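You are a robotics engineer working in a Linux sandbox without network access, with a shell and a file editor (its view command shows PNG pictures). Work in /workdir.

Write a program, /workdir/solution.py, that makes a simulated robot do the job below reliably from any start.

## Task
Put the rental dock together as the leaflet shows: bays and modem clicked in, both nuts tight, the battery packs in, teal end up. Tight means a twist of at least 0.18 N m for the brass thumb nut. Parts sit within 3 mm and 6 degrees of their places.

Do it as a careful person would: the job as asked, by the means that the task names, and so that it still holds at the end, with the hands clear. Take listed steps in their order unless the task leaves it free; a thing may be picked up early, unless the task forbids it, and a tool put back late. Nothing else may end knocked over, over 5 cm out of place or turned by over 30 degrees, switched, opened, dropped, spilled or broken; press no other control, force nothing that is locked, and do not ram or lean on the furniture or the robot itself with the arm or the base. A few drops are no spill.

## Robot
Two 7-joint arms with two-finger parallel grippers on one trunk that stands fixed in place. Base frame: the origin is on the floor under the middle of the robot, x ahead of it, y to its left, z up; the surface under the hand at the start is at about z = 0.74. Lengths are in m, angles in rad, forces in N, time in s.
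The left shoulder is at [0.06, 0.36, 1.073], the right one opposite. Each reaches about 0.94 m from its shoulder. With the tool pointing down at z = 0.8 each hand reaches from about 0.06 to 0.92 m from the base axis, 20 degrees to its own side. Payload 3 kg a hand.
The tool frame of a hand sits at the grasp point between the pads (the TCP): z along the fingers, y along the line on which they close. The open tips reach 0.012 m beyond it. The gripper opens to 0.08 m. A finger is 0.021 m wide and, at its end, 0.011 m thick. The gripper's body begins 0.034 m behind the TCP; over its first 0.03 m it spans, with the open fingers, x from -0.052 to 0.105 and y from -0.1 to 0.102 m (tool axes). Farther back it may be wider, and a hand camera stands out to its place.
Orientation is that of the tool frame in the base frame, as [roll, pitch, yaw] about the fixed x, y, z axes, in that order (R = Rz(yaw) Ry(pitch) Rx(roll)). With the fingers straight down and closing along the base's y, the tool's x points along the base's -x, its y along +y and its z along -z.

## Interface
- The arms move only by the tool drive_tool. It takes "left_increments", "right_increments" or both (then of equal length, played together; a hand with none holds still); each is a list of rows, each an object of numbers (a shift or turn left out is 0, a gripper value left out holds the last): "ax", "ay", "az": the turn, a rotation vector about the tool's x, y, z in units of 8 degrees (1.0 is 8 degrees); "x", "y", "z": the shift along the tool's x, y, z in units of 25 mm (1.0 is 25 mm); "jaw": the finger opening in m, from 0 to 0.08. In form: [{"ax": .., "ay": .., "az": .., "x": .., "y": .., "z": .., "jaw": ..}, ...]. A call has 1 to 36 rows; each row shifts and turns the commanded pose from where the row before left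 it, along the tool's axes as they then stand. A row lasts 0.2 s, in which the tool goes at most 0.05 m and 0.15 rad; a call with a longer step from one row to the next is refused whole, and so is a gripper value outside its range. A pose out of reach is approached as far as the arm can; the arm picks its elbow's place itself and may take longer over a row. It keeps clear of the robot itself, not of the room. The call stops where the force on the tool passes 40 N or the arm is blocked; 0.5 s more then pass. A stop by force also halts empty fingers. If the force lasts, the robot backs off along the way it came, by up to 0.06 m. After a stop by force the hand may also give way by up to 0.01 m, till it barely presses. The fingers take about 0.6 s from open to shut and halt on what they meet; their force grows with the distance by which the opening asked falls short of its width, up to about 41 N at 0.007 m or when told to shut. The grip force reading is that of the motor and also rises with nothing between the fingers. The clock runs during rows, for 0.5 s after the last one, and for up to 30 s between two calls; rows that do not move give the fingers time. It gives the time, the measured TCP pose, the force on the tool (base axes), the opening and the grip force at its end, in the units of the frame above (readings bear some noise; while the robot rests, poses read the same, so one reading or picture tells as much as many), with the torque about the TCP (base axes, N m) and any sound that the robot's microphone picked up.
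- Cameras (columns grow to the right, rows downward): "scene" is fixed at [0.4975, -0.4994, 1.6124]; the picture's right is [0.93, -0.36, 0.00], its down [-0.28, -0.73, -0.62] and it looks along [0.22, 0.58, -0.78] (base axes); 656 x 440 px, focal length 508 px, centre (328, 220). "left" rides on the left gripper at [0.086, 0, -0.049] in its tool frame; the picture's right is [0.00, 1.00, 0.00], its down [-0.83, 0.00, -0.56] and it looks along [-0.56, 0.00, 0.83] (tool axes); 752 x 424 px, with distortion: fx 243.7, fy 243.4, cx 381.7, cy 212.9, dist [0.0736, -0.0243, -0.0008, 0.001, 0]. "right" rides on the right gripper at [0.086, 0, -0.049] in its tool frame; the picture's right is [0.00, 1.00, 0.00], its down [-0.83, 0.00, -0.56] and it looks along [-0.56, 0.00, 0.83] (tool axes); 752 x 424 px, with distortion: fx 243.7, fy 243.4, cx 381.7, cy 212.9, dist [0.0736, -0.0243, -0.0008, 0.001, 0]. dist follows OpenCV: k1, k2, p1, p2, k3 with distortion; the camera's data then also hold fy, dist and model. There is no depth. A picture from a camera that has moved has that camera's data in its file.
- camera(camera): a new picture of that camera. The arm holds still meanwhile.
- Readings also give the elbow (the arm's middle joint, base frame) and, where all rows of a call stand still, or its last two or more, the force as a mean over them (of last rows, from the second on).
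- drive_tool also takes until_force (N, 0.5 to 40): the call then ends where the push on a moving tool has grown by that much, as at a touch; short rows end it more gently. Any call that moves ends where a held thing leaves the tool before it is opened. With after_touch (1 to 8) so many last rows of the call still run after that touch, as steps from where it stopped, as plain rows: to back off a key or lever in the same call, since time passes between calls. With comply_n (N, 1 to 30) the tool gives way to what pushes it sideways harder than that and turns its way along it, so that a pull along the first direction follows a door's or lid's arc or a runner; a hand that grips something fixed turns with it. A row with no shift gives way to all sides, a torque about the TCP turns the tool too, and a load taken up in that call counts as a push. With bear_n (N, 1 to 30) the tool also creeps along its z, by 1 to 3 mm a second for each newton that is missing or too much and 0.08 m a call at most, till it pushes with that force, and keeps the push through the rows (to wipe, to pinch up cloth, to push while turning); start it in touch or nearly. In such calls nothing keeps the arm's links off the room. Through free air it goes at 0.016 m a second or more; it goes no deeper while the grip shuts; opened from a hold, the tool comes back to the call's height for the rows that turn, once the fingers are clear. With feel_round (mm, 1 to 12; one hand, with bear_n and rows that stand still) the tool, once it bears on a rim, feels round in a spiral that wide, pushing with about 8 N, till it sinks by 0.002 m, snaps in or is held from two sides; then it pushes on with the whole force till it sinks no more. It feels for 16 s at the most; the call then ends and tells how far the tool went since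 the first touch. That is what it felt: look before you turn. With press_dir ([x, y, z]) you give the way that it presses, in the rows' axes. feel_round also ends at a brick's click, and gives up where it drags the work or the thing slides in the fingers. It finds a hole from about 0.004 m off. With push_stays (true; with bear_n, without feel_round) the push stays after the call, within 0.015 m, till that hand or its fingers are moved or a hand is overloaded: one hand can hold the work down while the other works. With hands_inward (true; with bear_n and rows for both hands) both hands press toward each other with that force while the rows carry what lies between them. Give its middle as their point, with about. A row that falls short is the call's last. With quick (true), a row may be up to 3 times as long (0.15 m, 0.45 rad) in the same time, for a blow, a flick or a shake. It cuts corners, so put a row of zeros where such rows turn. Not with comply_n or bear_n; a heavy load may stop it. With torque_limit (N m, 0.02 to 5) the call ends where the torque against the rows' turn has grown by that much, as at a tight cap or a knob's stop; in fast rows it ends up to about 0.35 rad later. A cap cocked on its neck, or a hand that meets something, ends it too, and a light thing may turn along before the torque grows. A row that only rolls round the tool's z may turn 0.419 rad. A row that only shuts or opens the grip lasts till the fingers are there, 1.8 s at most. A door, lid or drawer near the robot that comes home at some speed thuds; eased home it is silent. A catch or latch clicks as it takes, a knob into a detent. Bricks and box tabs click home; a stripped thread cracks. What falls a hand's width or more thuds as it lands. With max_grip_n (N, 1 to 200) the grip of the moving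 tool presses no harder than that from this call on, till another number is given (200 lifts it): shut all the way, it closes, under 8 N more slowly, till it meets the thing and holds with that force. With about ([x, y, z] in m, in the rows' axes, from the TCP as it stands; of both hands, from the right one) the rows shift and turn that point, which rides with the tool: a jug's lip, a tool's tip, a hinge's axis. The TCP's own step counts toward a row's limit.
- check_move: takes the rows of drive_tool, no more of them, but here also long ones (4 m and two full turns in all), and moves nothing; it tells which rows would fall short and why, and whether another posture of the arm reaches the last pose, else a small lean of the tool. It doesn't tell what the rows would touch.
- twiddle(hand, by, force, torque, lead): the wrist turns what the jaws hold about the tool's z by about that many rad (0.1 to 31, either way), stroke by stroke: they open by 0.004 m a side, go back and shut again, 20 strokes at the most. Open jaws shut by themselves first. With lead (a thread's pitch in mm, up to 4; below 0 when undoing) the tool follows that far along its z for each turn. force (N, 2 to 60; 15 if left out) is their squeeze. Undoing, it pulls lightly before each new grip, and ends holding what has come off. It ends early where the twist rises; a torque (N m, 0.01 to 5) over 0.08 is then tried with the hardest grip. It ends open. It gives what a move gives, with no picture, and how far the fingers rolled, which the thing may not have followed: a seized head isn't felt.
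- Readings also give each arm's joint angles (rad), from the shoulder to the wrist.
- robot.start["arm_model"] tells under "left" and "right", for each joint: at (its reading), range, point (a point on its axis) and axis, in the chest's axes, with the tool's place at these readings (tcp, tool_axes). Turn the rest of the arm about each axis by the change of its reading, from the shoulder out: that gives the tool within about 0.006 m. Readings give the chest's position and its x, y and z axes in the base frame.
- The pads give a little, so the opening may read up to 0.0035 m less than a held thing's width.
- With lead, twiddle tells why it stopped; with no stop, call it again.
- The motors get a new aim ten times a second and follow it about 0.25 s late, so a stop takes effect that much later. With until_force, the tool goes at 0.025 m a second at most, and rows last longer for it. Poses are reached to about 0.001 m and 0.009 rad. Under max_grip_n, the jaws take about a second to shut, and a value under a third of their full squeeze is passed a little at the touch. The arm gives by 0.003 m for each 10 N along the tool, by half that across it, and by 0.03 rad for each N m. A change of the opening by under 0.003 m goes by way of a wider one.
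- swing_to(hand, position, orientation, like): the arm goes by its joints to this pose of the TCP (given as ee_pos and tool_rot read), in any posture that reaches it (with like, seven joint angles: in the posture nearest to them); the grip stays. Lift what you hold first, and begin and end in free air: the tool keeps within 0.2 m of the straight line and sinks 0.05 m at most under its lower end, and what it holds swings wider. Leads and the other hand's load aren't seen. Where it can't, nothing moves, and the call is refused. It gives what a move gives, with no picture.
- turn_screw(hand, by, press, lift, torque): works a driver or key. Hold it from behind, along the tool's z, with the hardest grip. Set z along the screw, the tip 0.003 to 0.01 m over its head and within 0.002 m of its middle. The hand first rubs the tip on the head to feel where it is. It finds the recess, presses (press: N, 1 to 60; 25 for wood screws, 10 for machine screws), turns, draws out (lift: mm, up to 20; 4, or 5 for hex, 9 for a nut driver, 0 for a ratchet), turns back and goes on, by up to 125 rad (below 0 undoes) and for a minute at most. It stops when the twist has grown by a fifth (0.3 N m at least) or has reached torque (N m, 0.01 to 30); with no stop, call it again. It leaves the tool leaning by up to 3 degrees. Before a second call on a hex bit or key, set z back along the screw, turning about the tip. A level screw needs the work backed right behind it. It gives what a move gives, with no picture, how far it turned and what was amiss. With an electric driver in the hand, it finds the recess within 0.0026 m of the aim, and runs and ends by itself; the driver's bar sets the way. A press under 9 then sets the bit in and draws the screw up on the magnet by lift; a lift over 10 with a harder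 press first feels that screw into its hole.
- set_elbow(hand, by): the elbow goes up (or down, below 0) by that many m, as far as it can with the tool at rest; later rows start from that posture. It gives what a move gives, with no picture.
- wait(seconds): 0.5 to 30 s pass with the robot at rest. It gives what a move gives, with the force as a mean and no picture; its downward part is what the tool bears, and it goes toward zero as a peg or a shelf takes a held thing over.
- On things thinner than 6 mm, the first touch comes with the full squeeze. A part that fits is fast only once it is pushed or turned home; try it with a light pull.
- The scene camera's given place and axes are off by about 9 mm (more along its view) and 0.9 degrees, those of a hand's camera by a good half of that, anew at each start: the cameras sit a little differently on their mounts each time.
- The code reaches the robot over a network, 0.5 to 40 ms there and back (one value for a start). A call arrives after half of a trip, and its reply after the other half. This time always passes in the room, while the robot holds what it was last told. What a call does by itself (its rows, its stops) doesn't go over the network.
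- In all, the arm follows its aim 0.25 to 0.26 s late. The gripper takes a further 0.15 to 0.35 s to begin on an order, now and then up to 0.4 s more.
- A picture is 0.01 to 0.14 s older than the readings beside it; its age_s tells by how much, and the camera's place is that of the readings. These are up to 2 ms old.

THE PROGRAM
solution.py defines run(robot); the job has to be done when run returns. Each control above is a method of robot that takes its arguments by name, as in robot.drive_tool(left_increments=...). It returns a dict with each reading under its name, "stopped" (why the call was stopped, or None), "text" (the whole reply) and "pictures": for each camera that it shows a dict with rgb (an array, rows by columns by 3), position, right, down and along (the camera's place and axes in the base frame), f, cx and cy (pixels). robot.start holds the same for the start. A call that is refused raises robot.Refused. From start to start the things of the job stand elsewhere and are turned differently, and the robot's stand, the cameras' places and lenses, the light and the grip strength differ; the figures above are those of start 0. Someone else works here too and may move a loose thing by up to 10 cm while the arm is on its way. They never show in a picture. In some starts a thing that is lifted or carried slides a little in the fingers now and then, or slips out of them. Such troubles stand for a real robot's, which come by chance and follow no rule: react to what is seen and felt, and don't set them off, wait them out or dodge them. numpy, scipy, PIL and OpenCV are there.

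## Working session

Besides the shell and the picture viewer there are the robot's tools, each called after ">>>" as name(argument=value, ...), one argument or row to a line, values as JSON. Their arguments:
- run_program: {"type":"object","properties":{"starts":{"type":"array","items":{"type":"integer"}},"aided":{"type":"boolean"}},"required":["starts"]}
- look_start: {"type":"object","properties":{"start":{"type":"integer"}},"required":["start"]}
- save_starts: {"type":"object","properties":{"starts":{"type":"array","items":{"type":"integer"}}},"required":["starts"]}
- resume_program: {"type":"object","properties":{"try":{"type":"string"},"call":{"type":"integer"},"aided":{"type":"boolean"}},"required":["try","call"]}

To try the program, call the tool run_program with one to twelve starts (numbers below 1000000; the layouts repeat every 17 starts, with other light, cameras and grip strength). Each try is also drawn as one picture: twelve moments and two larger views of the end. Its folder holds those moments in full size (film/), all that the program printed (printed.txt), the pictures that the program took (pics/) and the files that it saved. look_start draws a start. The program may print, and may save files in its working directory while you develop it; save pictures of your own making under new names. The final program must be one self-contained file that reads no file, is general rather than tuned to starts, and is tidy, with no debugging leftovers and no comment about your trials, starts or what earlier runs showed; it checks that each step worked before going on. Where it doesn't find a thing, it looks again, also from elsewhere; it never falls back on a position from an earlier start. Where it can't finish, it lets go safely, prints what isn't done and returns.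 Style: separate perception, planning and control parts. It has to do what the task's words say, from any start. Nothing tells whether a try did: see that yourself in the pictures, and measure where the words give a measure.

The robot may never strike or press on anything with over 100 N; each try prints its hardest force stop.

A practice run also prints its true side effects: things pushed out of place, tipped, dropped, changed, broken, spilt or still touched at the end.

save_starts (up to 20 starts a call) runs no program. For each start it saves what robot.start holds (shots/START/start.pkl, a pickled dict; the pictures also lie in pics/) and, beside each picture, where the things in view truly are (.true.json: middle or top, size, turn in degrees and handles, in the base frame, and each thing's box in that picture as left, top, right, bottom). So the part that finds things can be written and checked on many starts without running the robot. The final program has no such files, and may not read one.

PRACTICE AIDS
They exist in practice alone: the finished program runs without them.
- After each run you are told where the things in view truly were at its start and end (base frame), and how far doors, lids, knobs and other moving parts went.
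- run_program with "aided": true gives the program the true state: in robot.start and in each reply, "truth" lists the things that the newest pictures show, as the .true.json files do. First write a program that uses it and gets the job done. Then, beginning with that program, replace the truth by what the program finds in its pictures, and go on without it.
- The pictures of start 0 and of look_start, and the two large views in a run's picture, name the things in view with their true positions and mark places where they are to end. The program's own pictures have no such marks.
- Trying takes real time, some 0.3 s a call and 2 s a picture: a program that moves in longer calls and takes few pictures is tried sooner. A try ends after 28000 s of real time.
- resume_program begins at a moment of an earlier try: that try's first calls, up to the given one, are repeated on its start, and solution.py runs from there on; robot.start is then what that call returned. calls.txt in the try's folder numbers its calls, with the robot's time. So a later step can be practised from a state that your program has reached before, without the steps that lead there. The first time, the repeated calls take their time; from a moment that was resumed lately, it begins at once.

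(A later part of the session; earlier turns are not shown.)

```bash
cd /workdir && cat src/20_perception.py
```

```text
# ======================================================================================
# Perception: the drawings are fitted to the hand cameras' pictures.
# ======================================================================================

OPPONENT = np.array([[0.25, 0.25, 0.25], [0.707, 0, -0.707], [-0.408, 0.816, -0.408]], np.float32)
PALETTE = np.array(list(COLOURS.values()), np.float32)
HAND_MATERIAL = MATERIALS.index("hand")
UNMODELLED = [MATERIALS.index("room"), MATERIALS.index("table")]
GLOSSY = [MATERIALS.index("black"), MATERIALS.index("teal")]
FARTHEST = 0.55  # pictures from farther away than this tell too little


def tone(rgb):
    """Brightness and two colour ratios, all as logarithms."""
    return np.log(np.maximum(rgb, 0) + 6) @ OPPONENT.T


class Camera:
    """A hand's camera; mount is how it sits compared with what the robot reports."""

    def __init__(self):
        self.mount = np.eye(4)
        self.gain = np.ones(3, np.float32)


class View:
    """One picture, balanced on the board's wood, with the fingers that show in it."""

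    def __init__(self, picture, camera, fingers):
        self.camera, self.fingers = camera, fingers
        self.reported = shift(picture["position"])
        axes = np.column_stack([picture["right"], picture["down"], picture["along"]])
        self.reported[:3, :3] = Rotation.from_matrix(axes).as_matrix()
        self.focal = np.array([picture["f"], picture.get("fy", picture["f"])])
        self.centre = np.array([picture["cx"], picture["cy"]]) - 0.5
        self.distortion = np.array(picture.get("dist", np.zeros(5)), float)
        rgb = cv2.GaussianBlur(np.asarray(picture["rgb"], np.float32), (0, 0), 0.6)
        red, green, blue = rgb[::4, ::4].reshape(-1, 3).T
        wood = (red > 60) & (abs(green - 0.76 * red) < 0.1 * red) & (abs(blue - 0.5 * red) < 0.14 * red)
        if wood.sum() > 1500:
            seen = np.array([np.percentile(channel[wood], 70) for channel in (red, green, blue)])
            camera.gain = (COLOURS["wood"] / seen).astype(np.float32)
        self.rgb = rgb * camera.gain

    @property
    def pose(self):
        return self.reported @ self.camera.mount

    def project(self, points):
        """Pixel places of points; those behind the camera land far outside the picture."""
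        local = apply(inverse(self.pose), points)
        depth = np.maximum(local[..., 2], 1e-3)
        x, y = local[..., 0] / depth, local[..., 1] / depth
        k1, k2, p1, p2 = self.distortion[:4]
        r2 = np.minimum(x * x + y * y, 3.6)
        radial = 1 + r2 * (k1 + k2 * r2)
        return self.centre + self.focal * np.stack([x * radial + 2 * p1 * x * y + p2 * (r2 + 2 * x * x),
                                                    y * radial + 2 * p2 * x * y + p1 * (r2 + 2 * y * y)], -1)

    def rays(self, step):
        """Directions through a grid of pixels."""
        height, width = self.rgb.shape[:2]
        grid = np.stack(np.meshgrid(np.arange(0, width, step), np.arange(0, height, step)), -1) + (step - 1) / 2
        flat = cv2.undistortPoints(((grid - self.centre) / self.focal).reshape(-1, 1, 2), np.eye(3), self.distortion)
        return unit(np.dstack([flat.reshape(grid.shape), np.ones(grid.shape[:2])])) @ self.pose[:3, :3].T

    def contains(self, pixels, border=0):
        (height, width), column, row = self.rgb.shape[:2], pixels[..., 0], pixels[..., 1]
        return (column >= border) & (row >= border) & (column < width - border) & (row < height - border)


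Hits = namedtuple("Hits", "distance material owner solid normal")


def crossings(lows, highs, rays):
    """How far from the origin rays enter and leave the slabs of boxes: by axis, box and ray."""
    reciprocal = (1 / rays.T[:, None]).astype(np.float32, order="C")
    a, b = (corners.T[..., None].astype(np.float32) * reciprocal for corners in (lows, highs))
    return np.minimum(a, b), np.maximum(a, b)


def cast(things, origin, directions):
    """What each ray from the origin meets first."""
    count = len(directions)
    hits = Hits(np.full(count, np.inf), np.zeros(count, int), np.full(count, -1), np.full(count, -1),
                np.tile(Z, (count, 1)))
    for owner, thing in enumerate(things):
        shape, rotation = thing.shape, thing.pose[:3, :3]
        start, rays = (origin - thing.pose[:3, 3]) @ rotation, directions @ rotation + 1e-12
        near, far = crossings(shape.low[None] - start, shape.high[None] - start, rays)
        chosen = np.flatnonzero(near.max(0)[0] < np.minimum(far.min(0)[0], hits.distance))
        if not len(chosen):
            continue
        rays = rays[chosen]
        near, far = crossings(shape.lows - start, shape.highs - start, rays)
        offsets = (start - (shape.lows + shape.highs) / 2)[:, :2]
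        for k in np.flatnonzero(shape.rounds):
            square = dot(rays[:, :2], rays[:, :2])
            closest = -rays[:, :2] @ offsets[k] / square
            radius = (shape.highs[k, 0] - shape.lows[k, 0]) / 2
            half = np.sqrt(np.maximum(closest ** 2 - (offsets[k] @ offsets[k] - radius ** 2) / square, 0))
            near[:2, k], far[:2, k] = closest - half, closest + half
        entry = near.max(0)
        entry[(entry >= far.min(0)) | (entry <= 0)] = np.inf
        distance = entry.min(0)
        nearer = np.flatnonzero(distance < hits.distance[chosen])
        chosen, solid, distance, rays = chosen[nearer], entry[:, nearer].argmin(0), distance[nearer], rays[nearer]
        axis = near[:, solid, nearer].argmax(0)
        normal = -np.eye(3)[axis] * np.sign(rays)
        curved = shape.rounds[solid] & (axis < 2)
        normal[curved, :2] = unit(offsets[solid] + rays[:, :2] * distance[:, None])[curved]
        hits.distance[chosen], hits.material[chosen] = distance, shape.materials[solid]
        hits.owner[chosen], hits.solid[chosen] = owner, solid
        hits.normal[chosen] = normal @ rotation.T
    return hits


def mirrors(hits, rays):
    """Where rays graze a glossy face, which then shows the colours of other things."""
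    return np.isin(hits.material, GLOSSY) & (abs(dot(hits.normal, rays)) < 0.3)


def tone_step(inside, outside, rays, backdrop):
    """The change of tone across edges; between materials, brightness counts only if it differs much.

    Where the drawings do not tell what shows outside, the colours of the backdrop stand in."""
    inner, outer = (PALETTE[hits.material] * (0.65 + 0.35 * np.maximum(hits.normal[:, 2:], -0.4))
                    for hits in (inside, outside))
    unknown = np.isin(outside.material, UNMODELLED) | mirrors(outside, rays)
    step = tone(np.where(unknown[:, None], backdrop, outer)) - tone(inner)
    step[:, 0] *= np.where(inside.material == outside.material, 1, np.clip(2.5 * abs(step[:, 0]) - 0.9, 0, 1))
    return step


# An outline's normals are one pixel long, and longer close up, where the drawings' slack shows.
Outline = namedtuple("Outline", "points pixels normals contrast")
SLACK = 0.4 * MM


def edge_aspect(edges, eye):
    """For edges seen from eye: the way across each in the picture, and how many of its faces show."""
    to_eye = unit(eye[..., None, :] - edges.point)
    across = unit(np.cross(edges.along, to_eye))
    across[dot(across, edges.first + edges.second) < 0] *= -1
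    faces = 1 * (dot(edges.first, to_eye) > 0) + (dot(edges.second, to_eye) > 0) + ~edges.first.any(1)
    return across, faces * (abs(dot(edges.along, to_eye)) < 0.97)


def outline(thing, view, others):
    """The points of a thing's edges that should show in a view, with the colour step there."""
    edges, eye = thing.shape.edges, view.pose[:3, 3]
    across, faces = edge_aspect(edges, apply(inverse(thing.pose), eye))
    corner, crease = edges.first + edges.second, faces[:, None] == 2
    points = apply(thing.pose, edges.point + edges.radius[:, None] * np.where(crease, unit(corner), across))
    keep = (faces > 0) & view.contains(view.project(points), 5) & (np.linalg.norm(points - eye, axis=1) < FARTHEST)
    sharp = apply(thing.pose, edges.point + edges.radius[:, None]
                  * np.where(corner.any(1)[:, None], corner, across))[keep]
    points = points[keep]
    across, along = (vectors[keep] @ thing.pose[:3, :3].T for vectors in (across, edges.along))
    distance = np.linalg.norm(sharp - eye, axis=1)
    aside = across * distance[:, None] / view.focal[0]
    scene = [thing, *others, *view.fingers]
    hits = cast(scene, eye, unit(np.vstack([sharp - aside, sharp + aside]) - eye))
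    inside, outside = map(Hits._make, zip(*(np.split(field, 2) for field in hits)))
    pixels = view.project(points)
    normals = unit(view.project(points + 1e-4 * along) - pixels)[:, ::-1] * (1, -1)
    normals[dot(normals, view.project(points + 1e-4 * across) - pixels) < 0] *= -1
    column, row = np.round(pixels + 4 * normals).astype(int).T
    rays = unit(sharp - eye)
    contrast = tone_step(inside, outside, rays, view.rgb[row, column])
    shows = (inside.owner == 0) & (outside.distance > distance - 5 * MM) & (inside.solid == edges.solid[keep])
    shows &= (outside.material != HAND_MATERIAL) & (np.linalg.norm(contrast, axis=1) > 0.08)
    shows &= ~(mirrors(inside, rays) & (thing.shape is PACK))
    normals *= np.hypot(1, SLACK * view.focal[0] / distance[:, None])
    return Outline(points[shows], pixels[shows], normals[shows], contrast[shows])


def find_edges(view, line, reach):
    """How far along its normal each outline point finds its colour step, and whether it does."""
    if not len(line.points):
        return np.zeros(0), np.zeros(0, bool)
    places = np.arange(-reach - 1.5, reach + 1.6, 0.5)
    grid = line.pixels[:, None] + places[:, None] * line.normals[:, None]
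    sideways = line.normals[:, None, ::-1] * (1, -1)
    profile = sum(cv2.remap(view.rgb, (grid + side * sideways).astype(np.float32), None, cv2.INTER_CUBIC)
                  for side in (-1, 0, 1)) / 3
    light, tones, places = abs(profile) ** 1.5 @ OPPONENT.T, tone(profile), places[3:-3]
    strength = np.linalg.norm(light[:, 3:-1] - light[:, 1:-3], axis=2)
    before, here, after = strength[:, :-2], strength[:, 1:-1], strength[:, 2:]
    contrast = line.contrast[:, None]
    evidence = dot(tones[:, 6:] - tones[:, :-6], contrast) / dot(contrast, contrast)
    peaks = (here >= before) & (here > after) & (evidence > 0.2)
    merit = np.where(peaks, np.minimum(evidence, 0.8) * here ** (2 / 3), 0) * np.exp(-(places / reach) ** 2)
    rows, best = np.arange(len(merit)), merit.argmax(1)
    before, here, after = before[rows, best], here[rows, best], after[rows, best]
    return places[best] + 0.25 * (before - after) / np.minimum(before - 2 * here + after, -1e-6), peaks[rows, best]


def outlines(things, view, others):
    """The joint outline of things that may hide each other."""
    lines = [outline(thing, view, [other for other in (*things, *others) if other is not thing]) for thing in things]
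    return Outline(*map(np.concatenate, zip(*lines)))


def agreement(things, views, others):
    """How many points of the things' outline the pictures confirm, and how many they should."""
    confirmed = []
    for view in views:
        offsets, found = find_edges(view, outlines(things, view, others), 2)
        confirmed.extend(found & (abs(offsets) < 1.2))
    return sum(confirmed), len(confirmed)


MOUNT_SPREAD = np.array([8 * MM] * 3 + [0.015] * 3)


def refine(things, views, others, spread, reaches=(4, 2, 2), frame=None, cameras=()):
    """Moves things as one, and the mounts of the cameras named, till their outline lies on the edges.

    spread tells how far they may shift along and turn about the axes of frame."""
    frame = shift(things[0].middle) if frame is None else frame
    within, mounts = [inverse(frame) @ thing.pose for thing in things], [camera.mount for camera in cameras]
    stiffness = np.diag(np.concatenate([spread] + [MOUNT_SPREAD] * len(cameras)) ** -2.0)
    state = np.zeros(len(stiffness))
    for reach in reaches:
        gaps, slopes = [], []
        for view in views:
            line = outlines(things, view, others)
            offsets, found = find_edges(view, line, reach)
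            points, pixels, normals = line.points[found], line.pixels[found], line.normals[found]
            normals /= dot(normals, normals)[:, None]
            gradient = np.stack([dot(view.project(points + 1e-5 * axis) - pixels, normals) / 1e-5
                                 for axis in (X, Y, Z)], -1)
            moved = frame @ shift(state[:3])
            movers = [(moved, 1)] + [(view.pose, -(camera is view.camera)) for camera in cameras]
            slopes.append(np.hstack([sign * part @ pose[:3, :3] for pose, sign in movers
                                     for part in (gradient, np.cross(points - pose[:3, 3], gradient))]))
            gaps.append(offsets[found])
        gaps, slopes = np.concatenate(gaps), np.concatenate(slopes)
        step = np.zeros(len(state))
        for scale in np.geomspace(reach, 0.35 * reach, 8):
            weights = 1 / (1 + ((gaps - slopes @ step) / scale) ** 2) ** 2
            information = slopes.T @ (slopes * weights[:, None]) + stiffness
            step = np.linalg.solve(information, slopes.T @ (weights * gaps) - stiffness @ state)
        state += step
        for thing, pose in zip(things, within):
            thing.pose = frame @ nudge(state[:6]) @ pose
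        for index, (camera, mount) in enumerate(zip(cameras, mounts), 1):
            camera.mount = mount @ nudge(state[6 * index:6 * index + 6])


def colour_mask(part, rgb):
    """Which pixels have the colours of a part."""
    red, green, blue = np.moveaxis(rgb + 3, -1, 0)
    greenish, bluish = np.log(green / red), np.log(blue / green)
    if part in (MODEM, NUT):
        return (bluish < -0.6) & (greenish < -0.05) & (greenish > -0.4 + 0.17 * np.minimum(bluish + 0.7, 0))
    if part is PACK:
        return (bluish > -0.36) & ((greenish > 0.45) | (green < 58) & (greenish > -0.24))
    if part is COVER:
        return (greenish > 0.02) & (greenish < 0.55) & (bluish > -0.17) & (green < 120)
    if part is SIGN:
        return (greenish - bluish > 0.22) & (bluish > -0.68) & (greenish > -0.3) & (green > 60) & (greenish < 0.1)
    if part is BAY:
        return (abs(greenish + 0.05) < 0.13) & (bluish > -0.24)
    return greenish > 0.42


def nearest_views(views, point, border=0, count=6):
    """The views that show a point from nearest."""
    showing = [view for view in views if view.contains(view.project(point), border)]
    return sorted(showing, key=lambda view: np.linalg.norm(view.pose[:3, 3] - point))[:count]


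class Silhouettes:
    """Scores many poses of a part at once: its colour should lie inside its hull's outline only."""

    CELL = 6

    def __init__(self, part, views, others):
        self.part, self.maps = part, {}
        alike = np.flatnonzero(colour_mask(part, PALETTE))
        for view in views:
            rays = view.rays(self.CELL)
            hits = cast([thing for thing in others if thing.shape is not BOARD] + view.fingers,
< truncated lines 286-367 >
...self.wide = (cv2.dilate(self.exact, cv2.getStructuringElement(cv2.MORPH_ELLIPSE, (size, size)))
                                  for size in (5, 13))

    def _cells(self, points):
        return [((points[..., axis] - self.CORNER[axis]) / MM).astype(np.float32) for axis in (0, 1)]

    def under(self, points, heights):
        return cv2.remap(heights, *np.atleast_2d(*self._cells(points)), cv2.INTER_NEAREST).reshape(points.shape[:-1])

    def gaps(self, points, heights):
        return points[..., 2] - self.under(points, heights)

    def bears(self, thing):
        """Whether a thing neither floats above the terrain nor is sunk into it."""
        points = apply(thing.pose, thing.shape.skin)
        return self.gaps(points, self.narrow).min() < 4 * MM and (self.gaps(points, self.exact) < -5 * MM).mean() < 0.1


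def lookalikes(part, pose):
    """The poses of a part that give its hull the same place."""
    middle = shift(part.hull.middle)
    axes = {CASE: [0 * Z, Z], COVER: [0 * Z, Z]}.get(part, [0 * Z, X])
    return [pose @ middle @ turn(axis * np.pi) @ inverse(middle) for axis in axes]


def flat_poses(silhouettes, area, step):
    """Poses on a grid over an area in which a part lies flat on the board and its colour shows."""
    part = silhouettes.part
    grid = np.stack(np.meshgrid(*(np.arange(low, high, step) for low, high in area.T), [0]), -1).reshape(-1, 3)
    probes = np.array([0 * X] + [X, Y, -X, -Y] * (part in (CASE, COVER))) * 40 * MM
    stances = {CASE: [UPRIGHT], COVER: [UPRIGHT, shift(Z * RAIL_HEIGHT)], SIGN: [UPRIGHT, ON_BACK],
               NUT: [UPRIGHT, ON_BACK]}.get(part, [UPRIGHT, ON_BACK, ON_SIDE])
    poses = []
    for stance in stances:
        stance = shift(Z * (BOARD_LEVEL - min(apply(stance, part.corners)[:, 2].min(), 0))) @ stance
        middle = apply(stance, part.hull.middle)
        presence = silhouettes.presence(grid[:, None] + middle[2] * Z + probes).max(1)
        likely = np.argsort(-presence)[:min(500, (presence > 0.4).sum())]
        stands_round = part.round and tilt(stance) < 0.1
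        for yaw in [0] if stands_round else np.arange(0, np.pi, np.clip(3 * step / max(part.size), 0.15, 0.3)):
            batch = np.tile(turn(Z * yaw) @ shift(middle * (-1, -1, 0)) @ stance, (len(likely), 1, 1))
            batch[:, :3, 3] += grid[likely]
            poses.extend(batch)
    return np.reshape(poses, (-1, 4, 4))


def tumbled_poses(silhouettes, area, step, terrain, count=24000):
    """Poses turned at random round the points above the terrain where a part's colour shows in most views."""
    part, random = silhouettes.part, np.random.default_rng(0)
    axes = [np.arange(low, high, step) for low, high in (*area.T, BOARD_LEVEL + np.array([0, 0.15]))]
    grid = np.stack(np.meshgrid(*axes), -1).reshape(len(axes[1]), -1, 3)
    grid = grid[(terrain.gaps(grid, terrain.exact) > 0) & (terrain.gaps(grid, terrain.wide) < 0.6 * max(part.size))]
    probes = np.array([0 * X, X, Y, -X, -Y]) * np.median(part.hull.size) * (0.3 if part is COVER else 0.15)
    presence = silhouettes.presence(grid[:, None] + probes).mean(1)
    likely = grid[np.argsort(-presence)[:min(600, (presence > 0.45).sum())]]
    if not len(likely):
        return np.zeros((0, 4, 4))
    turns = random.normal(size=(count, 4)) * ((0.15, 0.15, 1, 1) if part is COVER else 1)
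    poses = np.tile(np.eye(4), (count, 1, 1))
    poses[:, :3, :3] = Rotation.from_quat(turns).as_matrix()
    poses[:, :3, 3] = likely[random.integers(len(likely), size=count)]
    return poses @ shift(-part.hull.middle)


FREE = np.array([3 * MM, 3 * MM, 3 * MM, 0.05, 0.05, 0.08])
RESTING = np.array([3 * MM, 3 * MM, 1e-6, 1e-6, 1e-6, 0.08])
SLIDING = np.array([0.3 * MM, 0.1 * MM, 4 * MM, 0.0005, 0.002, 0.0005])
PIVOTING = np.array([3 * MM, 0.1 * MM, 3 * MM, 0.0005, 0.12, 0.0005])
SEATED = np.array([0.5 * MM, 0.5 * MM, 0.5 * MM, 0.03, 0.03, 0.02])
RESTARTS = np.random.default_rng(0).normal(size=(16, 6)) * np.r_[0, 0, np.linspace(0.7, 2, 14)][:, None]


def share(things, views, others):
    """The part of the things' outline that the pictures confirm."""
    confirmed, expected = agreement(things, views, others)
    return confirmed / max(expected, 20)


def lies_flat(thing):
    return abs(thing.pose[2, :3]).max() > 1 - 1e-5


def laid_flat(thing, terrain):
    """The thing set exactly on the face and the level that it nearly lies on, or None."""
    axis = abs(thing.pose[2, :3]).argmax()
    up = thing.pose[:3, axis] * np.sign(thing.pose[2, axis])
    middle = shift(thing.middle)
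    flat = Thing(thing.shape, middle @ turn(unit(np.cross(up, Z)) * np.arccos(min(up[2], 1)))
                 @ inverse(middle) @ thing.pose)
    drop = min(terrain.under(apply(flat.pose, flat.shape.skin), terrain.exact) - flat.bottom, key=abs)
    flat.pose = shift(Z * drop) @ flat.pose
    return flat if abs(drop) < 6 * MM else None


def best_fit(part, pose, views, others, terrain):
    """Of the poses that look like the one given, the one that fits the edges best."""
    results = []
    for rank, guess in enumerate(sorted(lookalikes(part, pose), key=lambda pose: round(tilt(pose)))):
        free = Thing(part, guess)
        refine([free], views, others, FREE, (4, 3, 2))
        flat = laid_flat(free, terrain)
        if flat:
            refine([flat], views, others, RESTING, (4, 3, 2))
        for thing, favour in ((flat, 0.06), (free, 0)):
            if thing and thing.bottom > BOARD_LEVEL - 12 * MM:
                confirmed, expected = agreement([thing], views, others)
                results.append((confirmed - (0.4 - favour + 0.02 * rank) * expected, thing))
    return max(results, key=lambda result: result[0])[1] if results else None


Sighting = namedtuple("Sighting", "quality thing")


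def overlap(first, second):
    """Whether the middle of either thing lies in the other's hull."""
    return any((abs(apply(inverse(a.pose), apply(b.pose, b.shape.hull.middle)) - a.shape.hull.middle)
                < a.shape.hull.size / 2 + 5 * MM).all() for a, b in ((first, second), (second, first)))


def search(part, views, others, area, terrain, tumbled=False):
    """Sightings of a part in an area, lying flat or else tumbled in any way."""
    silhouettes = Silhouettes(part, views, others)
    step = np.clip(np.median(part.hull.size) / 8, 4 * MM, 12 * MM)
    sway = min(0.35, 8 * MM / max(part.size))
    spread = np.array([5 * MM, 5 * MM, 5 * MM, sway, sway, 0.12])
    if tumbled:
        guesses = silhouettes.best_of(tumbled_poses(silhouettes, area, step, terrain), 1.3 * step, 14)
        guesses = [silhouettes.climb(pose, np.r_[[1.3 * step] * 3, [0.3] * 3], rounds=5)[0] for pose in guesses]
    else:
        guesses = silhouettes.best_of(flat_poses(silhouettes, area, step), step, 4 + 3 * KIT[part])
    sightings = []
    for pose, score in sorted((silhouettes.climb(pose, spread, rounds=4) for pose in guesses), key=lambda c: -c[1]):
        rivals = [quality for quality, thing in sightings if overlap(thing, Thing(part, pose))]
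        if score < 0.4 or len(rivals) > 2 + 2 * tumbled or max(rivals, default=0) > 0.75:
            continue
        near = silhouettes.views_of(pose)
        thing = best_fit(part, silhouettes.climb(pose, spread / 2)[0], near, others, terrain)
        if thing:
            outlined = max(silhouettes.score(thing.pose[None], 2 * MM, near)[0], 0)
            sightings.append(Sighting(np.sqrt(share([thing], near, others) * outlined), thing))
    return sightings


class World:
    """What is known of the work: the board, the case, the loose parts and those built in."""

    # Shares of confirmed outline: a thing counts as gone; as there; as fairly fitted; as well fitted.
    GONE, SEEN, FAIR, SURE = 0.3, 0.42, 0.55, 0.72
    CLEAR = 0.63  # the quality of a sighting that needs no further search

    def __init__(self):
        self.board = self.case = None
        self.loose, self.built = [], {}

    def around(self, thing=None):
        return [other for other in (self.board, self.case, *self.built.values(), *self.loose) if other is not thing]

    def terrain(self, without=None):
        return Terrain([*self.around(without), Thing(LEAFLET, self.board.pose)])

    def on_dock(self, thing):
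        """Whether some of a thing lies over the case."""
        points = apply(inverse(self.case.pose), thing.points)
        return (abs(points[:, :2]) < CASE.size[:2] / 2).all(1).any()

    def goal(self, step):
        """Where a step's part is to sit; a host that is the same half turned counts as facing like the case."""
        host = self.built.get(step.host, self.case).pose
        yaw = heading(self.case.pose) + wrap(heading(host) - heading(self.case.pose), np.pi)
        return shift(host[:3, 3]) @ turn(Z * yaw) @ step.place

    def missing(self):
        known = [thing.shape for thing in self.around()]
        return [part for part, count in KIT.items() if known.count(part) < count]

    def spot_case(self, views):
        """Finds the case roughly anywhere in front of the robot."""
        plain = Terrain([Thing(Shape(box("wood", (700, 0), (900, 1400), -8, 0), 500), shift(Z * BOARD_LEVEL))])
        sightings = search(CASE, views, [], np.array([[0.4, -0.5], [1.0, 0.5]]), plain)
        if sightings:
            self.case = max(sightings, key=lambda sighting: sighting.quality).thing
            if self.case.pose[0, 0] < 0:
                self.case.pose = self.case.pose @ turn(Z * np.pi)
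            self.board = Thing(BOARD, self.case.pose)
        return bool(sightings)

    def calibrate(self, views, wider_views):
        """Finds the case and the cameras' mounts together, from views all round the case."""
        cameras = list(dict.fromkeys(view.camera for view in views))
        spread = np.array([0.02, 0.02, 0.01, 0.0005, 0.0005, 0.1])
        self.case.pose = shift(np.r_[self.case.pose[:2, 3], BOARD_LEVEL]) @ turn(Z * heading(self.case.pose))
        for camera in cameras:
            own = [view for view in views if view.camera is camera]
            refine([self.case], own, [], spread, (14, 10, 7, 5, 3, 3, 2, 2), cameras=[camera])
        refine([self.case], views + wider_views, [], spread, (3, 2, 2), cameras=cameras)
        self.board.pose = self.case.pose
        return all(share([self.case], [view for view in views if view.camera is camera], []) > 0.55
                   for camera in cameras)

    def expect_in_stands(self):
        self.loose = [Thing(part, self.board.pose @ place) for part, places in STANDS.items() for place in places]

    def follow(self, thing, views, spreads=None, frame=None):
        """Fits a thing anew near its last pose, the case with all that is built into it.

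        Each further spread has to fit clearly better. Tells whether the pictures show the thing there."""
        group = [thing, *self.built.values()] if thing is self.case else [thing]
        others = [other for other in self.around() if other not in group]
        frame, best, fitted = shift(thing.middle) if frame is None else frame, 0, []
        for rank, spread in enumerate(spreads or [RESTING if lies_flat(thing) else FREE]):
            for count, step in enumerate(RESTARTS[:3 if thing is self.case else None]):
                moved = frame @ nudge(step * spread) @ inverse(frame)
                trial = [Thing(member.shape, moved @ member.pose) for member in group]
                refine(trial, views, others, spread, (9, 5, 3, 2) if count else (4, 2, 2), moved @ frame)
                merit = share(trial, views, others) * (1 if count else 1.05) - 0.12 * rank
                if merit > best:
                    best, fitted = merit, trial
                if best > self.SURE - 0.12 * rank:
                    break
            if best > self.FAIR:
                break
        for member, found in zip(group, fitted if best > self.SEEN else ()):
            spin = rotation_between(member.pose, found.pose)[2] * member.shape.round
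            member.pose = found.pose @ turn(Z * -spin)
        return best > self.SEEN

    def drop_absent(self, views, things):
        """Forgets those of the things that pictures should show well but do not; tells whether there were any."""
        before = len(self.loose)
        for thing in list(things):
            good = [view for view in nearest_views(views, thing.middle, 50)
                    if np.linalg.norm(view.pose[:3, 3] - thing.middle) < 0.4]
            confirmed, expected = agreement([thing], good, self.around(thing))
            enough = expected >= 0.15 * len(thing.shape.corners) or expected >= 60
            if enough and confirmed < self.GONE * expected and not self.follow(thing, good):
                self.loose.remove(thing)
        return len(self.loose) < before

    def is_credible(self, thing, views, terrain):
        """Whether a thing that was sighted rests on something, is no known one, and shows in two views."""
        witnesses = sum(agreement([thing], [view], self.around())[0] >= 12 for view in views)
        return witnesses > 1 and terrain.bears(thing) and not any(overlap(thing, other) for other in self.loose)

    def take_stock(self, views):
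        """Checks what is known against the pictures and searches them for what is missing."""
        self.drop_absent(views, self.loose)
        area = self.board.pose[:2, 3] + BOARD_AREA + [[-0.03], [0.03]]
        for group in ([COVER], [PACK, SIGN], [BAY], [MODEM, NUT]):
            sightings = []
            for tumbled, least in ((False, self.CLEAR), (True, self.SEEN)):
                terrain = self.terrain()
                sightings += [sighting for part in group if part in self.missing()
                              for sighting in search(part, views, self.around(), area, terrain, tumbled)]
                for quality, thing in sorted(sightings, key=lambda sighting: -sighting.quality):
                    if quality > least and thing.shape in self.missing() and self.is_credible(thing, views, terrain):
                        self.loose.append(thing)

    def adopt(self, step, tolerance):
        """Counts a loose thing as built in if it sits in a step's place; tells whether one does."""
        goal = self.goal(step)
        for thing in self.loose if step.name not in self.built else ():
            miss = thing.middle - apply(goal, step.part.middle)
            miss[2] -= np.clip(miss[2], 0, THREAD_LENGTH + 2 * MM) * (step.part is NUT)
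            facing = step.part.half_turn or thing.pose[:3, 0] @ goal[:3, 0] > 0
            if thing.shape is step.part and np.linalg.norm(miss) < tolerance and facing and tilt(thing.pose) < 0.2:
                self.loose.remove(thing)
                self.built[step.name] = thing
                break
        return step.name in self.built

    def doubt(self, step):
        """Counts a step's part as loose again until it is seen in its place anew."""
        if step.name in self.built:
            self.loose.append(self.built.pop(step.name))
```

```bash
cd /workdir && sed -n 275,372p src/20_perception.py
```

```text
class Silhouettes:
    """Scores many poses of a part at once: its colour should lie inside its hull's outline only."""

    CELL = 6

    def __init__(self, part, views, others):
        self.part, self.maps = part, {}
        alike = np.flatnonzero(colour_mask(part, PALETTE))
        for view in views:
            rays = view.rays(self.CELL)
            hits = cast([thing for thing in others if thing.shape is not BOARD] + view.fingers,
                        view.pose[:3, 3], rays.reshape(-1, 3))
            confusing = (np.isin(hits.material, alike) | (hits.material == HAND_MATERIAL)) & (hits.owner >= 0)
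            depth = np.where(confusing, 0, np.minimum(hits.distance + 8 * MM, 2)).reshape(rays.shape[:2])
            mask = cv2.blur(colour_mask(part, view.rgb).astype(np.float32), (2, 2))
            self.maps[view] = mask, cv2.erode(depth.astype(np.float32), np.ones((2, 2)))

    def _read(self, view, points):
        mask, depth = self.maps[view]
        pixels, rays = view.project(points) + 1, points - view.pose[:3, 3]
        shows = view.contains(pixels)
        column, row = np.moveaxis(np.where(shows[..., None], pixels, 0).astype(int), -1, 0)
        return mask[row, column], shows & (dot(rays, rays) < depth[row // self.CELL, column // self.CELL] ** 2)

    def presence(self, points):
        """The share of the views that show the part's colour at each point."""
        readings = [self._read(view, points) for view in self.maps]
        return sum(value * shows for value, shows in readings) / (sum(shows for _, shows in readings) + 0.3)

    def views_of(self, pose):
        return nearest_views(self.maps, apply(pose, self.part.hull.middle), -0.7 * max(self.part.size) / MM / 2)

    def score(self, poses, margin, views):
        edges, total, weight = self.part.hull.edges, np.zeros(len(poses)), np.zeros(len(poses))
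        rotations, places = poses[:, :3, :3], poses[:, None, :3, 3]
        for view in views:
            eyes = ((view.pose[:3, 3] - places) @ rotations)[:, 0]
            distance = np.linalg.norm(eyes - self.part.hull.middle, axis=1)
            across, faces = edge_aspect(edges, eyes)
            pose, edge = np.nonzero((faces == 1) & (distance < FARTHEST)[:, None])
            points = (edges.point @ rotations.transpose(0, 2, 1) + places)[pose, edge]
            across = (across @ rotations.transpose(0, 2, 1))[pose, edge]
            points += edges.radius[edge, None] * across
            aside = across * np.maximum(margin, 2 * distance[pose, None] / view.focal[0])
            (inner, inner_shows), (outer, outer_shows) = (self._read(view, points + side * aside) for side in (-1, 1))
            counts = (inner_shows & outer_shows) * np.minimum(0.3 / distance[pose], 1.3) ** 2
            total += np.bincount(pose, counts * (inner - outer), len(poses))
            weight += np.bincount(pose, counts, len(poses))
        return total / np.maximum(weight + 1, len(edges.point) * (0.12 + 0.04 * min(len(self.maps), 6)))

    def climb(self, pose, spread, rounds=6, count=160):
        """A random search round a pose, narrowing down; returns the best pose and its score."""
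        random, views = np.random.default_rng(0), self.views_of(pose)
        frame = shift(apply(pose, self.part.hull.middle))
        within, best = inverse(frame) @ pose, np.zeros(6)
        for scale in np.geomspace(1, 0.12, rounds):
            steps = best + random.normal(size=(count, 6)) * spread * scale
            steps[0] = best
            moves = np.tile(np.eye(4), (count, 1, 1))
            moves[:, :3, :3], moves[:, :3, 3] = Rotation.from_rotvec(steps[:, 3:]).as_matrix(), steps[:, :3]
            margin = np.clip(scale * max(spread[:3]), 1.5 * MM, 0.3 * np.median(self.part.hull.size))
            scores = self.score(frame @ moves @ within, margin, views)
            best = steps[scores.argmax()]
        return frame @ nudge(best) @ within, scores.max()

    def best_of(self, poses, margin, count):
        """The best scoring of many poses, leaving out those much like a better one."""
        middles = poses[:, :3] @ np.r_[self.part.hull.middle, 1]
        cells, scores, best = np.round(middles[:, :2] / 0.06) @ (100, 1), np.zeros(len(poses)), []
        for cell in np.unique(cells):
            members = np.flatnonzero(cells == cell)
            for chunk in np.array_split(members, len(members) // 500 + 1):
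                scores[chunk] = self.score(poses[chunk], margin, self.views_of(poses[members[len(members) // 2]]))
        while len(best) < count and scores.max(initial=0) > 0.2:
            best.append(poses[scores.argmax()])
            near = np.linalg.norm(middles - middles[scores.argmax()], axis=1) < 0.02
            scores[near & (abs(poses[:, 2, :3] @ best[-1][2, :3]) > 0.85)] = 0
        return best


class Terrain:
    """The height of things over each square millimetre, also widened by two safety margins."""

    CORNER, CELLS = np.array([0.25, -0.8]), (1600, 1000)

    def __init__(self, things):
        self.exact = np.zeros(self.CELLS, np.float32)
        patches = [thing.points[thing.shape.edges.solid == solid]
                   for thing in things for solid in set(thing.shape.edges.solid)]
        for patch in sorted(patches, key=lambda patch: patch[:, 2].max()):
            cells = np.round(np.column_stack(self._cells(patch))).astype(np.int32)
            cv2.fillConvexPoly(self.exact, cv2.convexHull(cells), patch[:, 2].max())
        self.narrow, self.wide = (cv2.dilate(self.exact, cv2.getStructuringElement(cv2.MORPH_ELLIPSE, (size, size)))
                                  for size in (5, 13))

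    def _cells(self, points):
        return [((points[..., axis] - self.CORNER[axis]) / MM).astype(np.float32) for axis in (0, 1)]
```

```bash
cd /workdir && cat dev/reg.py && cat dev/r2.py dev/r3.py dev/cases.py
```

```text
from scipy.ndimage import gaussian_filter
TONE_LOW, TONE_STEP, TONE_BINS = np.array([1.6, -1.3, -0.4]), np.array([0.15, 0.05, 0.025]), (18, 64, 64)
MODE=os.environ.get('MODE','geo'); CLIP=float(os.environ.get('CLIP',2))

def colour_bins(rgb):
    return np.ravel_multi_index(np.moveaxis(((tone(rgb) - TONE_LOW) / TONE_STEP).astype(int), -1, 0), TONE_BINS, "clip")

def colour_shares(bins, blur):
    counts = np.bincount(bins, minlength=np.prod(TONE_BINS)).reshape(TONE_BINS).astype(np.float32)
    return gaussian_filter(counts, blur).ravel() / len(bins)

GLOSS={"black":0.02,"teal":0.04,"brass":0.1,"knurl":0.04,"steel":0.1,"circuit":0.04,"plug":0.1,"shade":0.015,"yellow":0.04,"green":0.01,"bore":0.03}
@lru_cache(None)
def usual_colours(material, count=40000):
    """How often a material shows each colour, in light and shade and with the sheen of what is round it."""
    random, light = np.random.default_rng(0), (PALETTE / 255) ** 2.2
    sheens = light[[MATERIALS.index(name) for name in ("steel", "steel", "wood", "teal")]]
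    sheen = (sheens / sheens.mean(1, keepdims=True))[random.integers(4, size=count)]
    shade = np.exp(random.normal(0.15, 0.3, (count, 1)) - random.exponential(0.9, (count, 1)))
    mixed = light[material] * shade + sheen * GLOSS.get(MATERIALS[material], 0.004) * (random.exponential(1, (count, 1)) ** 2 - 0.15)
    bins = colour_bins(255 * np.clip(mixed, 0, 1) ** (1 / 2.2))
    return 0.9 * colour_shares(bins, 1) + 0.1 * colour_shares(bins, (2, 4, 4)) + 0.003 / np.prod(TONE_BINS)

Aspects = namedtuple("Aspects", "direction points material area")

@lru_cache(None)
def aspects_of(part, count=500):
    """For directions all round a part: points spread evenly over what shows of it, and its area as seen."""
    ranks, radius, aspects = np.arange(400) + 0.5, np.linalg.norm(part.size) / 2, []
    heights = 1 - ranks / 200
    directions = np.c_[np.cos(2.39996 * ranks), np.sin(2.39996 * ranks), 0 * ranks] * np.sqrt(1 - heights ** 2)[:, None] + heights[:, None] * Z
    for direction in directions:
        first = unit(np.cross(direction, np.eye(3)[part.size.argmax()] + 1e-3))
        plane = np.array([first, np.cross(direction, first)])
        extent = abs(plane) @ part.size
        spots = (np.arange(4 * count)[:, None] * (0.7548777, 0.5698403) % 1 - 0.5) * extent @ plane
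        eye, rays = part.middle + direction * 10, unit(spots - direction * 10)
        hits = cast([Thing(part, UPRIGHT)], eye, rays)
        chosen = np.resize(np.flatnonzero(hits.owner == 0), count)
        aspects.append((direction, eye + rays[chosen] * hits.distance[chosen, None], hits.material[chosen], extent.prod() * (hits.owner == 0).mean()))
    return Aspects(*map(np.array, zip(*aspects)))

class Scenery:
    """For each pixel of some views: how far off the known things are, and how well they explain its colour."""
    STEP = 2
    def __init__(self, views, things):
        self.maps = {}
        for view in views:
            rays = view.rays(2 * self.STEP)
            hits = cast(things + view.fingers, view.pose[:3, 3], rays.reshape(-1, 3))
            size = (view.rgb.shape[1] // self.STEP, view.rgb.shape[0] // self.STEP)
            bins = colour_bins(cv2.resize(view.rgb, size, interpolation=cv2.INTER_AREA))
            material, depth = (cv2.resize(field.reshape(rays.shape[:2]).astype(np.float32), size, interpolation=cv2.INTER_NEAREST) for field in (hits.material, np.minimum(hits.distance, 2)))
            explained = np.zeros(bins.shape, np.float32)
            for kind in np.unique(material).astype(int):
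                region = material == kind
                shares = colour_shares(bins[region], 0.7)
                if kind not in UNMODELLED + [HAND_MATERIAL]:
                    shares = np.sqrt(shares * usual_colours(kind)) if MODE=='geo' else np.minimum(shares, 8*usual_colours(kind)) if MODE=='min' else shares
                explained = np.maximum(explained, shares[bins] * cv2.dilate(region.astype(np.uint8), np.ones((3, 3))))
            self.maps[view] = bins, explained, cv2.erode(depth, np.ones((3, 3))) + 6 * MM

class Evidence:
    """Scores many poses of a part at once by how much better it explains the pixels than the known things do."""
    def __init__(self, part, scenery):
        self.part, self.aspects, self.maps = part, aspects_of(part), {}
        self.kinds = np.unique(part.materials)
        self.layer = np.searchsorted(self.kinds, self.aspects.material)
        for view, (bins, explained, depth) in scenery.maps.items():
            own = np.array([usual_colours(kind)[bins] for kind in self.kinds])
            doubt = 0.15 * np.maximum(own.max(0), explained)
            odds = np.log((own + doubt) / (explained + doubt))
            self.maps[view] = odds.astype(np.float32), depth

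    def _read(self, view, points, layer):
        odds, depth = self.maps[view]
        pixels, rays = view.project(points) + 0.5, points - view.pose[:3, 3]
        shows = view.contains(pixels)
        column, row = np.moveaxis(np.where(shows[..., None], pixels / Scenery.STEP, 0).astype(int), -1, 0)
        shows &= dot(rays, rays) < depth[row, column] ** 2
        return odds[layer, row, column] * shows, shows

    def presence(self, points):
        readings = [self._read(view, points[..., None, :], np.arange(len(self.kinds))) for view in self.maps]
        return sum(odds.max(-1) for odds, _ in readings) / (sum(shows[..., 0] for _, shows in readings) + 0.5) / CLIP

    def views_of(self, pose):
        return nearest_views(self.maps, apply(pose, self.part.middle), -0.7 * max(self.part.size) / MM / 2)

    def score(self, poses, views, count=None):
        total, weight = np.zeros((2, len(poses)))
        rotations, places = poses[:, :3, :3], poses[:, None, :3, 3]
        for view in views:
            eyes = ((view.pose[:3, 3] - places) @ rotations)[:, 0] - self.part.middle
            aspect = (eyes @ self.aspects.direction.T).argmax(1)
            points = self.aspects.points[aspect, :count] @ rotations.transpose(0, 2, 1) + places
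            odds, shows = self._read(view, points, self.layer[aspect, :count])
            area = self.aspects.area[aspect] / dot(eyes, eyes)
            total, weight = total + odds.mean(1) * area, weight + shows.mean(1) * area
        return total/CLIP, weight

    def climb(self, pose, spread, rounds=6, count=120, points=120):
        random, views = np.random.default_rng(0), self.views_of(pose)
        frame = shift(apply(pose, self.part.middle))
        within, best = inverse(frame) @ pose, np.zeros(6)
        for scale in np.geomspace(1, 0.2, rounds):
            steps = best + random.normal(size=(count, 6)) * spread * scale
            steps[0] = best
            moves = np.tile(np.eye(4), (count, 1, 1))
            moves[:, :3, :3], moves[:, :3, 3] = Rotation.from_rotvec(steps[:, 3:]).as_matrix(), steps[:, :3]
            scores = self.score(frame @ moves @ within, views, points)[0]
            best = steps[np.argsort(-scores)[:5]].mean(0)
        return frame @ nudge(best) @ within, scores.max()

    def best_of(self, poses, count):
        """The best scoring of many poses, leaving out those much like a better one."""
        middles = poses[:, :3] @ np.r_[self.part.middle, 1]
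        cells, scores, best = np.round(middles[:, :2] / 0.06) @ (100, 1), np.zeros(len(poses)), []
        for cell in np.unique(cells):
            members = np.flatnonzero(cells == cell)
            for chunk in np.array_split(members, len(members) // 1500 + 1):
                total, weight = self.score(poses[chunk], self.views_of(poses[members[len(members) // 2]]), 32)
                scores[chunk] = total / np.sqrt(weight + 1e-3) + 10
        while len(best) < count and scores.max(initial=0) > 0:
            best.append(poses[scores.argmax()])
            distance = np.linalg.norm(middles - middles[scores.argmax()], axis=1) / max(self.part.size)
            alike = abs(dot(poses[:, :3, :3].transpose(0, 2, 1), best[-1][:3, :3].T))[:, 2 * self.part.round:].min(1) > 0.85
            scores[(distance < 0.4) & alike] = 0
            scores[distance < 0.6] = 10 + (scores[distance < 0.6] - 10) * 0.9
        return best

def proposals(evidence, area, terrain, count=20000):
    """Poses round the points above the terrain where a part's colours show: half lie flat, half are turned at random."""
    part, random = evidence.part, np.random.default_rng(0)
    step = np.clip(np.median(part.size) / 6, 5 * MM, 14 * MM)
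    axes = [np.arange(low, high, step) for low, high in (*area.T, BOARD_LEVEL + np.array([0, 0.17]))]
    grid = np.stack(np.meshgrid(*axes), -1).reshape(len(axes[1]), -1, 3)
    grid = grid[(terrain.gaps(grid, terrain.exact) > -0.2 * part.size[2]) & (terrain.gaps(grid, terrain.wide) < 0.6 * max(part.size))]
    probes = np.array([0 * X, X, Y, -X, -Y]) * np.median(part.size) * (0.3 if part in (COVER, CASE) else 0.15)
    presence = evidence.presence(grid[:, None] + probes).mean(1)
    chances = np.maximum(presence - min(presence.max() - 0.35, 0.15), 0) ** 3
    turns = random.normal(size=(count, 4)) * ((0.15, 0.15, 1, 1) if part in (COVER, CASE) else 1)
    poses = np.tile(np.eye(4), (count, 1, 1))
    poses[:, :3, :3] = Rotation.from_quat(turns).as_matrix()
    stances = [UPRIGHT] if part in (COVER, CASE) else [UPRIGHT, ON_BACK, ON_SIDE]
    poses[::2] = np.array([turn(Z * yaw) @ stance for yaw in np.arange(0, 6.28, 0.1) for stance in stances])[random.integers(63 * len(stances), size=count // 2)]
    poses[:, :3, 3] = grid[random.choice(len(grid), count, p=chances / chances.sum())] + random.uniform(-0.5, 0.5, (count, 3)) * step
    return poses @ shift(-part.middle), step

def candidates(part, scenery, others, area, terrain, K=12, M=5):
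    evidence = Evidence(part, scenery)
    poses, step = proposals(evidence, area, terrain)
    sway = np.clip(12 * MM / max(part.size), 0.08, 0.35)
    spread = np.r_[[step] * 3, [1.5*sway] * 3]
    found = []
    for pose in evidence.best_of(poses, K + 3 * KIT[part]):
        pose = evidence.climb(pose, spread, 5, 80, 64)[0]
        both = np.array(lookalikes(part, pose)); total, weight = evidence.score(both, evidence.views_of(pose))
        found.append((total.max() / np.sqrt(weight.max() + 1e-3), both[total.argmax()]))
    out = []
    for merit, pose in sorted(found, key=lambda f: -f[0]):
        if merit < 0 or sum(overlap(o[0], Thing(part, pose)) for o in out) >= M*2 or len(out) > 4*M: continue
        near = evidence.views_of(pose)
        pose = evidence.climb(pose, spread / 2, 5, 80, 300)[0]
        if any(np.linalg.norm(Thing(part,pose).middle-Thing(part,o[5]).middle)<3*MM and abs(pose[:3,:3].T@o[5][:3,:3]).diagonal()[2*part.round:].min()>0.98 for o in out): continue
        for guess in lookalikes(part, pose):
            free = Thing(part, guess)
            refine([free], near, others, FREE, (4, 3, 2))
            flat = laid_flat(free, terrain)
            if flat: refine([flat], near, others, RESTING, (4, 3, 2))
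            for thing in (free, flat):
                if thing:
                    total, weight = evidence.score(thing.pose[None], near)
                    out.append((thing, total[0], weight[0], agreement([thing], near, others), thing is flat, pose, terrain.bears(thing)))
    return out
exec(open('dev/lib.py').read()); exec(open('dev/reg.py').read())
from multiprocessing import Pool
C=pickle.load(open('tmp/cases.pkl','rb'))
def one(c):
    name,k,n,x=c; R=Run(name); w,_,V,_c=R.follow(k); t0=time.time()
    area=w.board.pose[:2,3]+BOARD_AREA+[[-0.03],[0.03]]
    out=candidates(SH[n],Scenery(V,w.around()),w.around(),area,w.terrain())
    rows=[dict(pose=t.pose,total=a,weight=b,ok=ag[0],n=ag[1],flat=f,bears=be,err=np.linalg.norm(t.middle-x['centre'])*1e3,dt=abs(np.degrees(tilt(t.pose))-x['tilt'])) for t,a,b,ag,f,_,be in out]
    return c,rows,time.time()-t0
if __name__=='__main__':
    cv2.setNumThreads(1)
    sel=[c for c in C if len(sys.argv)<2 or c[2] in sys.argv[1:] or '%s:%d'%(c[0][9:],c[1]) in sys.argv[1:]]
    with Pool(2) as p: res=p.map(one,sel,1)
    pickle.dump(res,open('tmp/r2.pkl','wb'))
import pickle,numpy as np,sys
res=pickle.load(open('/workdir/tmp/r2.pkl','rb')); good=0
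for (name,k,n,x),rows,dt in res:
    top=max([r['total'] for r in rows],default=1)
    for r in rows: r['sh']=r['ok']/max(r['n'],20); r['m']=r['sh']+0.06*r['flat']+0.7*r['total']/abs(top); r['good']=r['err']<2.5 and r['dt']<7
    rows.sort(key=lambda r:-r['m']); f=lambda r:'[%.2f/%d %.2f %.2f%s e%.0f t%.0f%s]'%(r['sh'],r['n'],r['total']/top,r['total']/max(r['weight'],1e-9),'F' if r['flat'] else '',r['err'],r['dt'],'' if r['bears'] else ' X')
    g=[r for r in rows if r['good']]; b=[r for r in rows if not r['good']]; ok=bool(rows) and rows[0]['good']; good+=ok
    if not ok or len(sys.argv)>1: print('ok ' if ok else 'BAD',name[9:],k,n,'t%d'%x['tilt'],'%.0fs'%dt,'good',*map(f,g[:1]),'bad',*map(f,b[:1]))
print(good,len(res),np.mean([r[2] for r in res]))
# builds the list of search cases: (run,k,part)
exec(open('dev/falls.py').read().replace("__name__=='__main__'","False"))
C=[]
for name in sorted(os.path.basename(d) for d in glob.glob('runs/0[23][09]_*') if glob.glob(d+'/pics/*.png')):
    R=Run(name); seen=[]
    for k,c in enumerate(R.d['follows']):
        if 'stock' not in c or k==0: continue
        w,out=unknown(R,k); out=[o for o in out if o[0]!='leaflet' and o[1]['centre'][2]>0.7]
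        if len(out)>2: continue
        for n,x in out:
            key=(n,tuple(np.round(np.array(x['centre'])/0.015)))
            if key in seen or not any(p.name==n for p in w.missing()): continue
            if len(nearest_views(R.follow(k)[2],np.array(x['centre']),10))<2: continue
            seen.append(key); C.append((name,k,n,x))
pickle.dump(C,open('tmp/cases.pkl','wb')); print(len(C))
```

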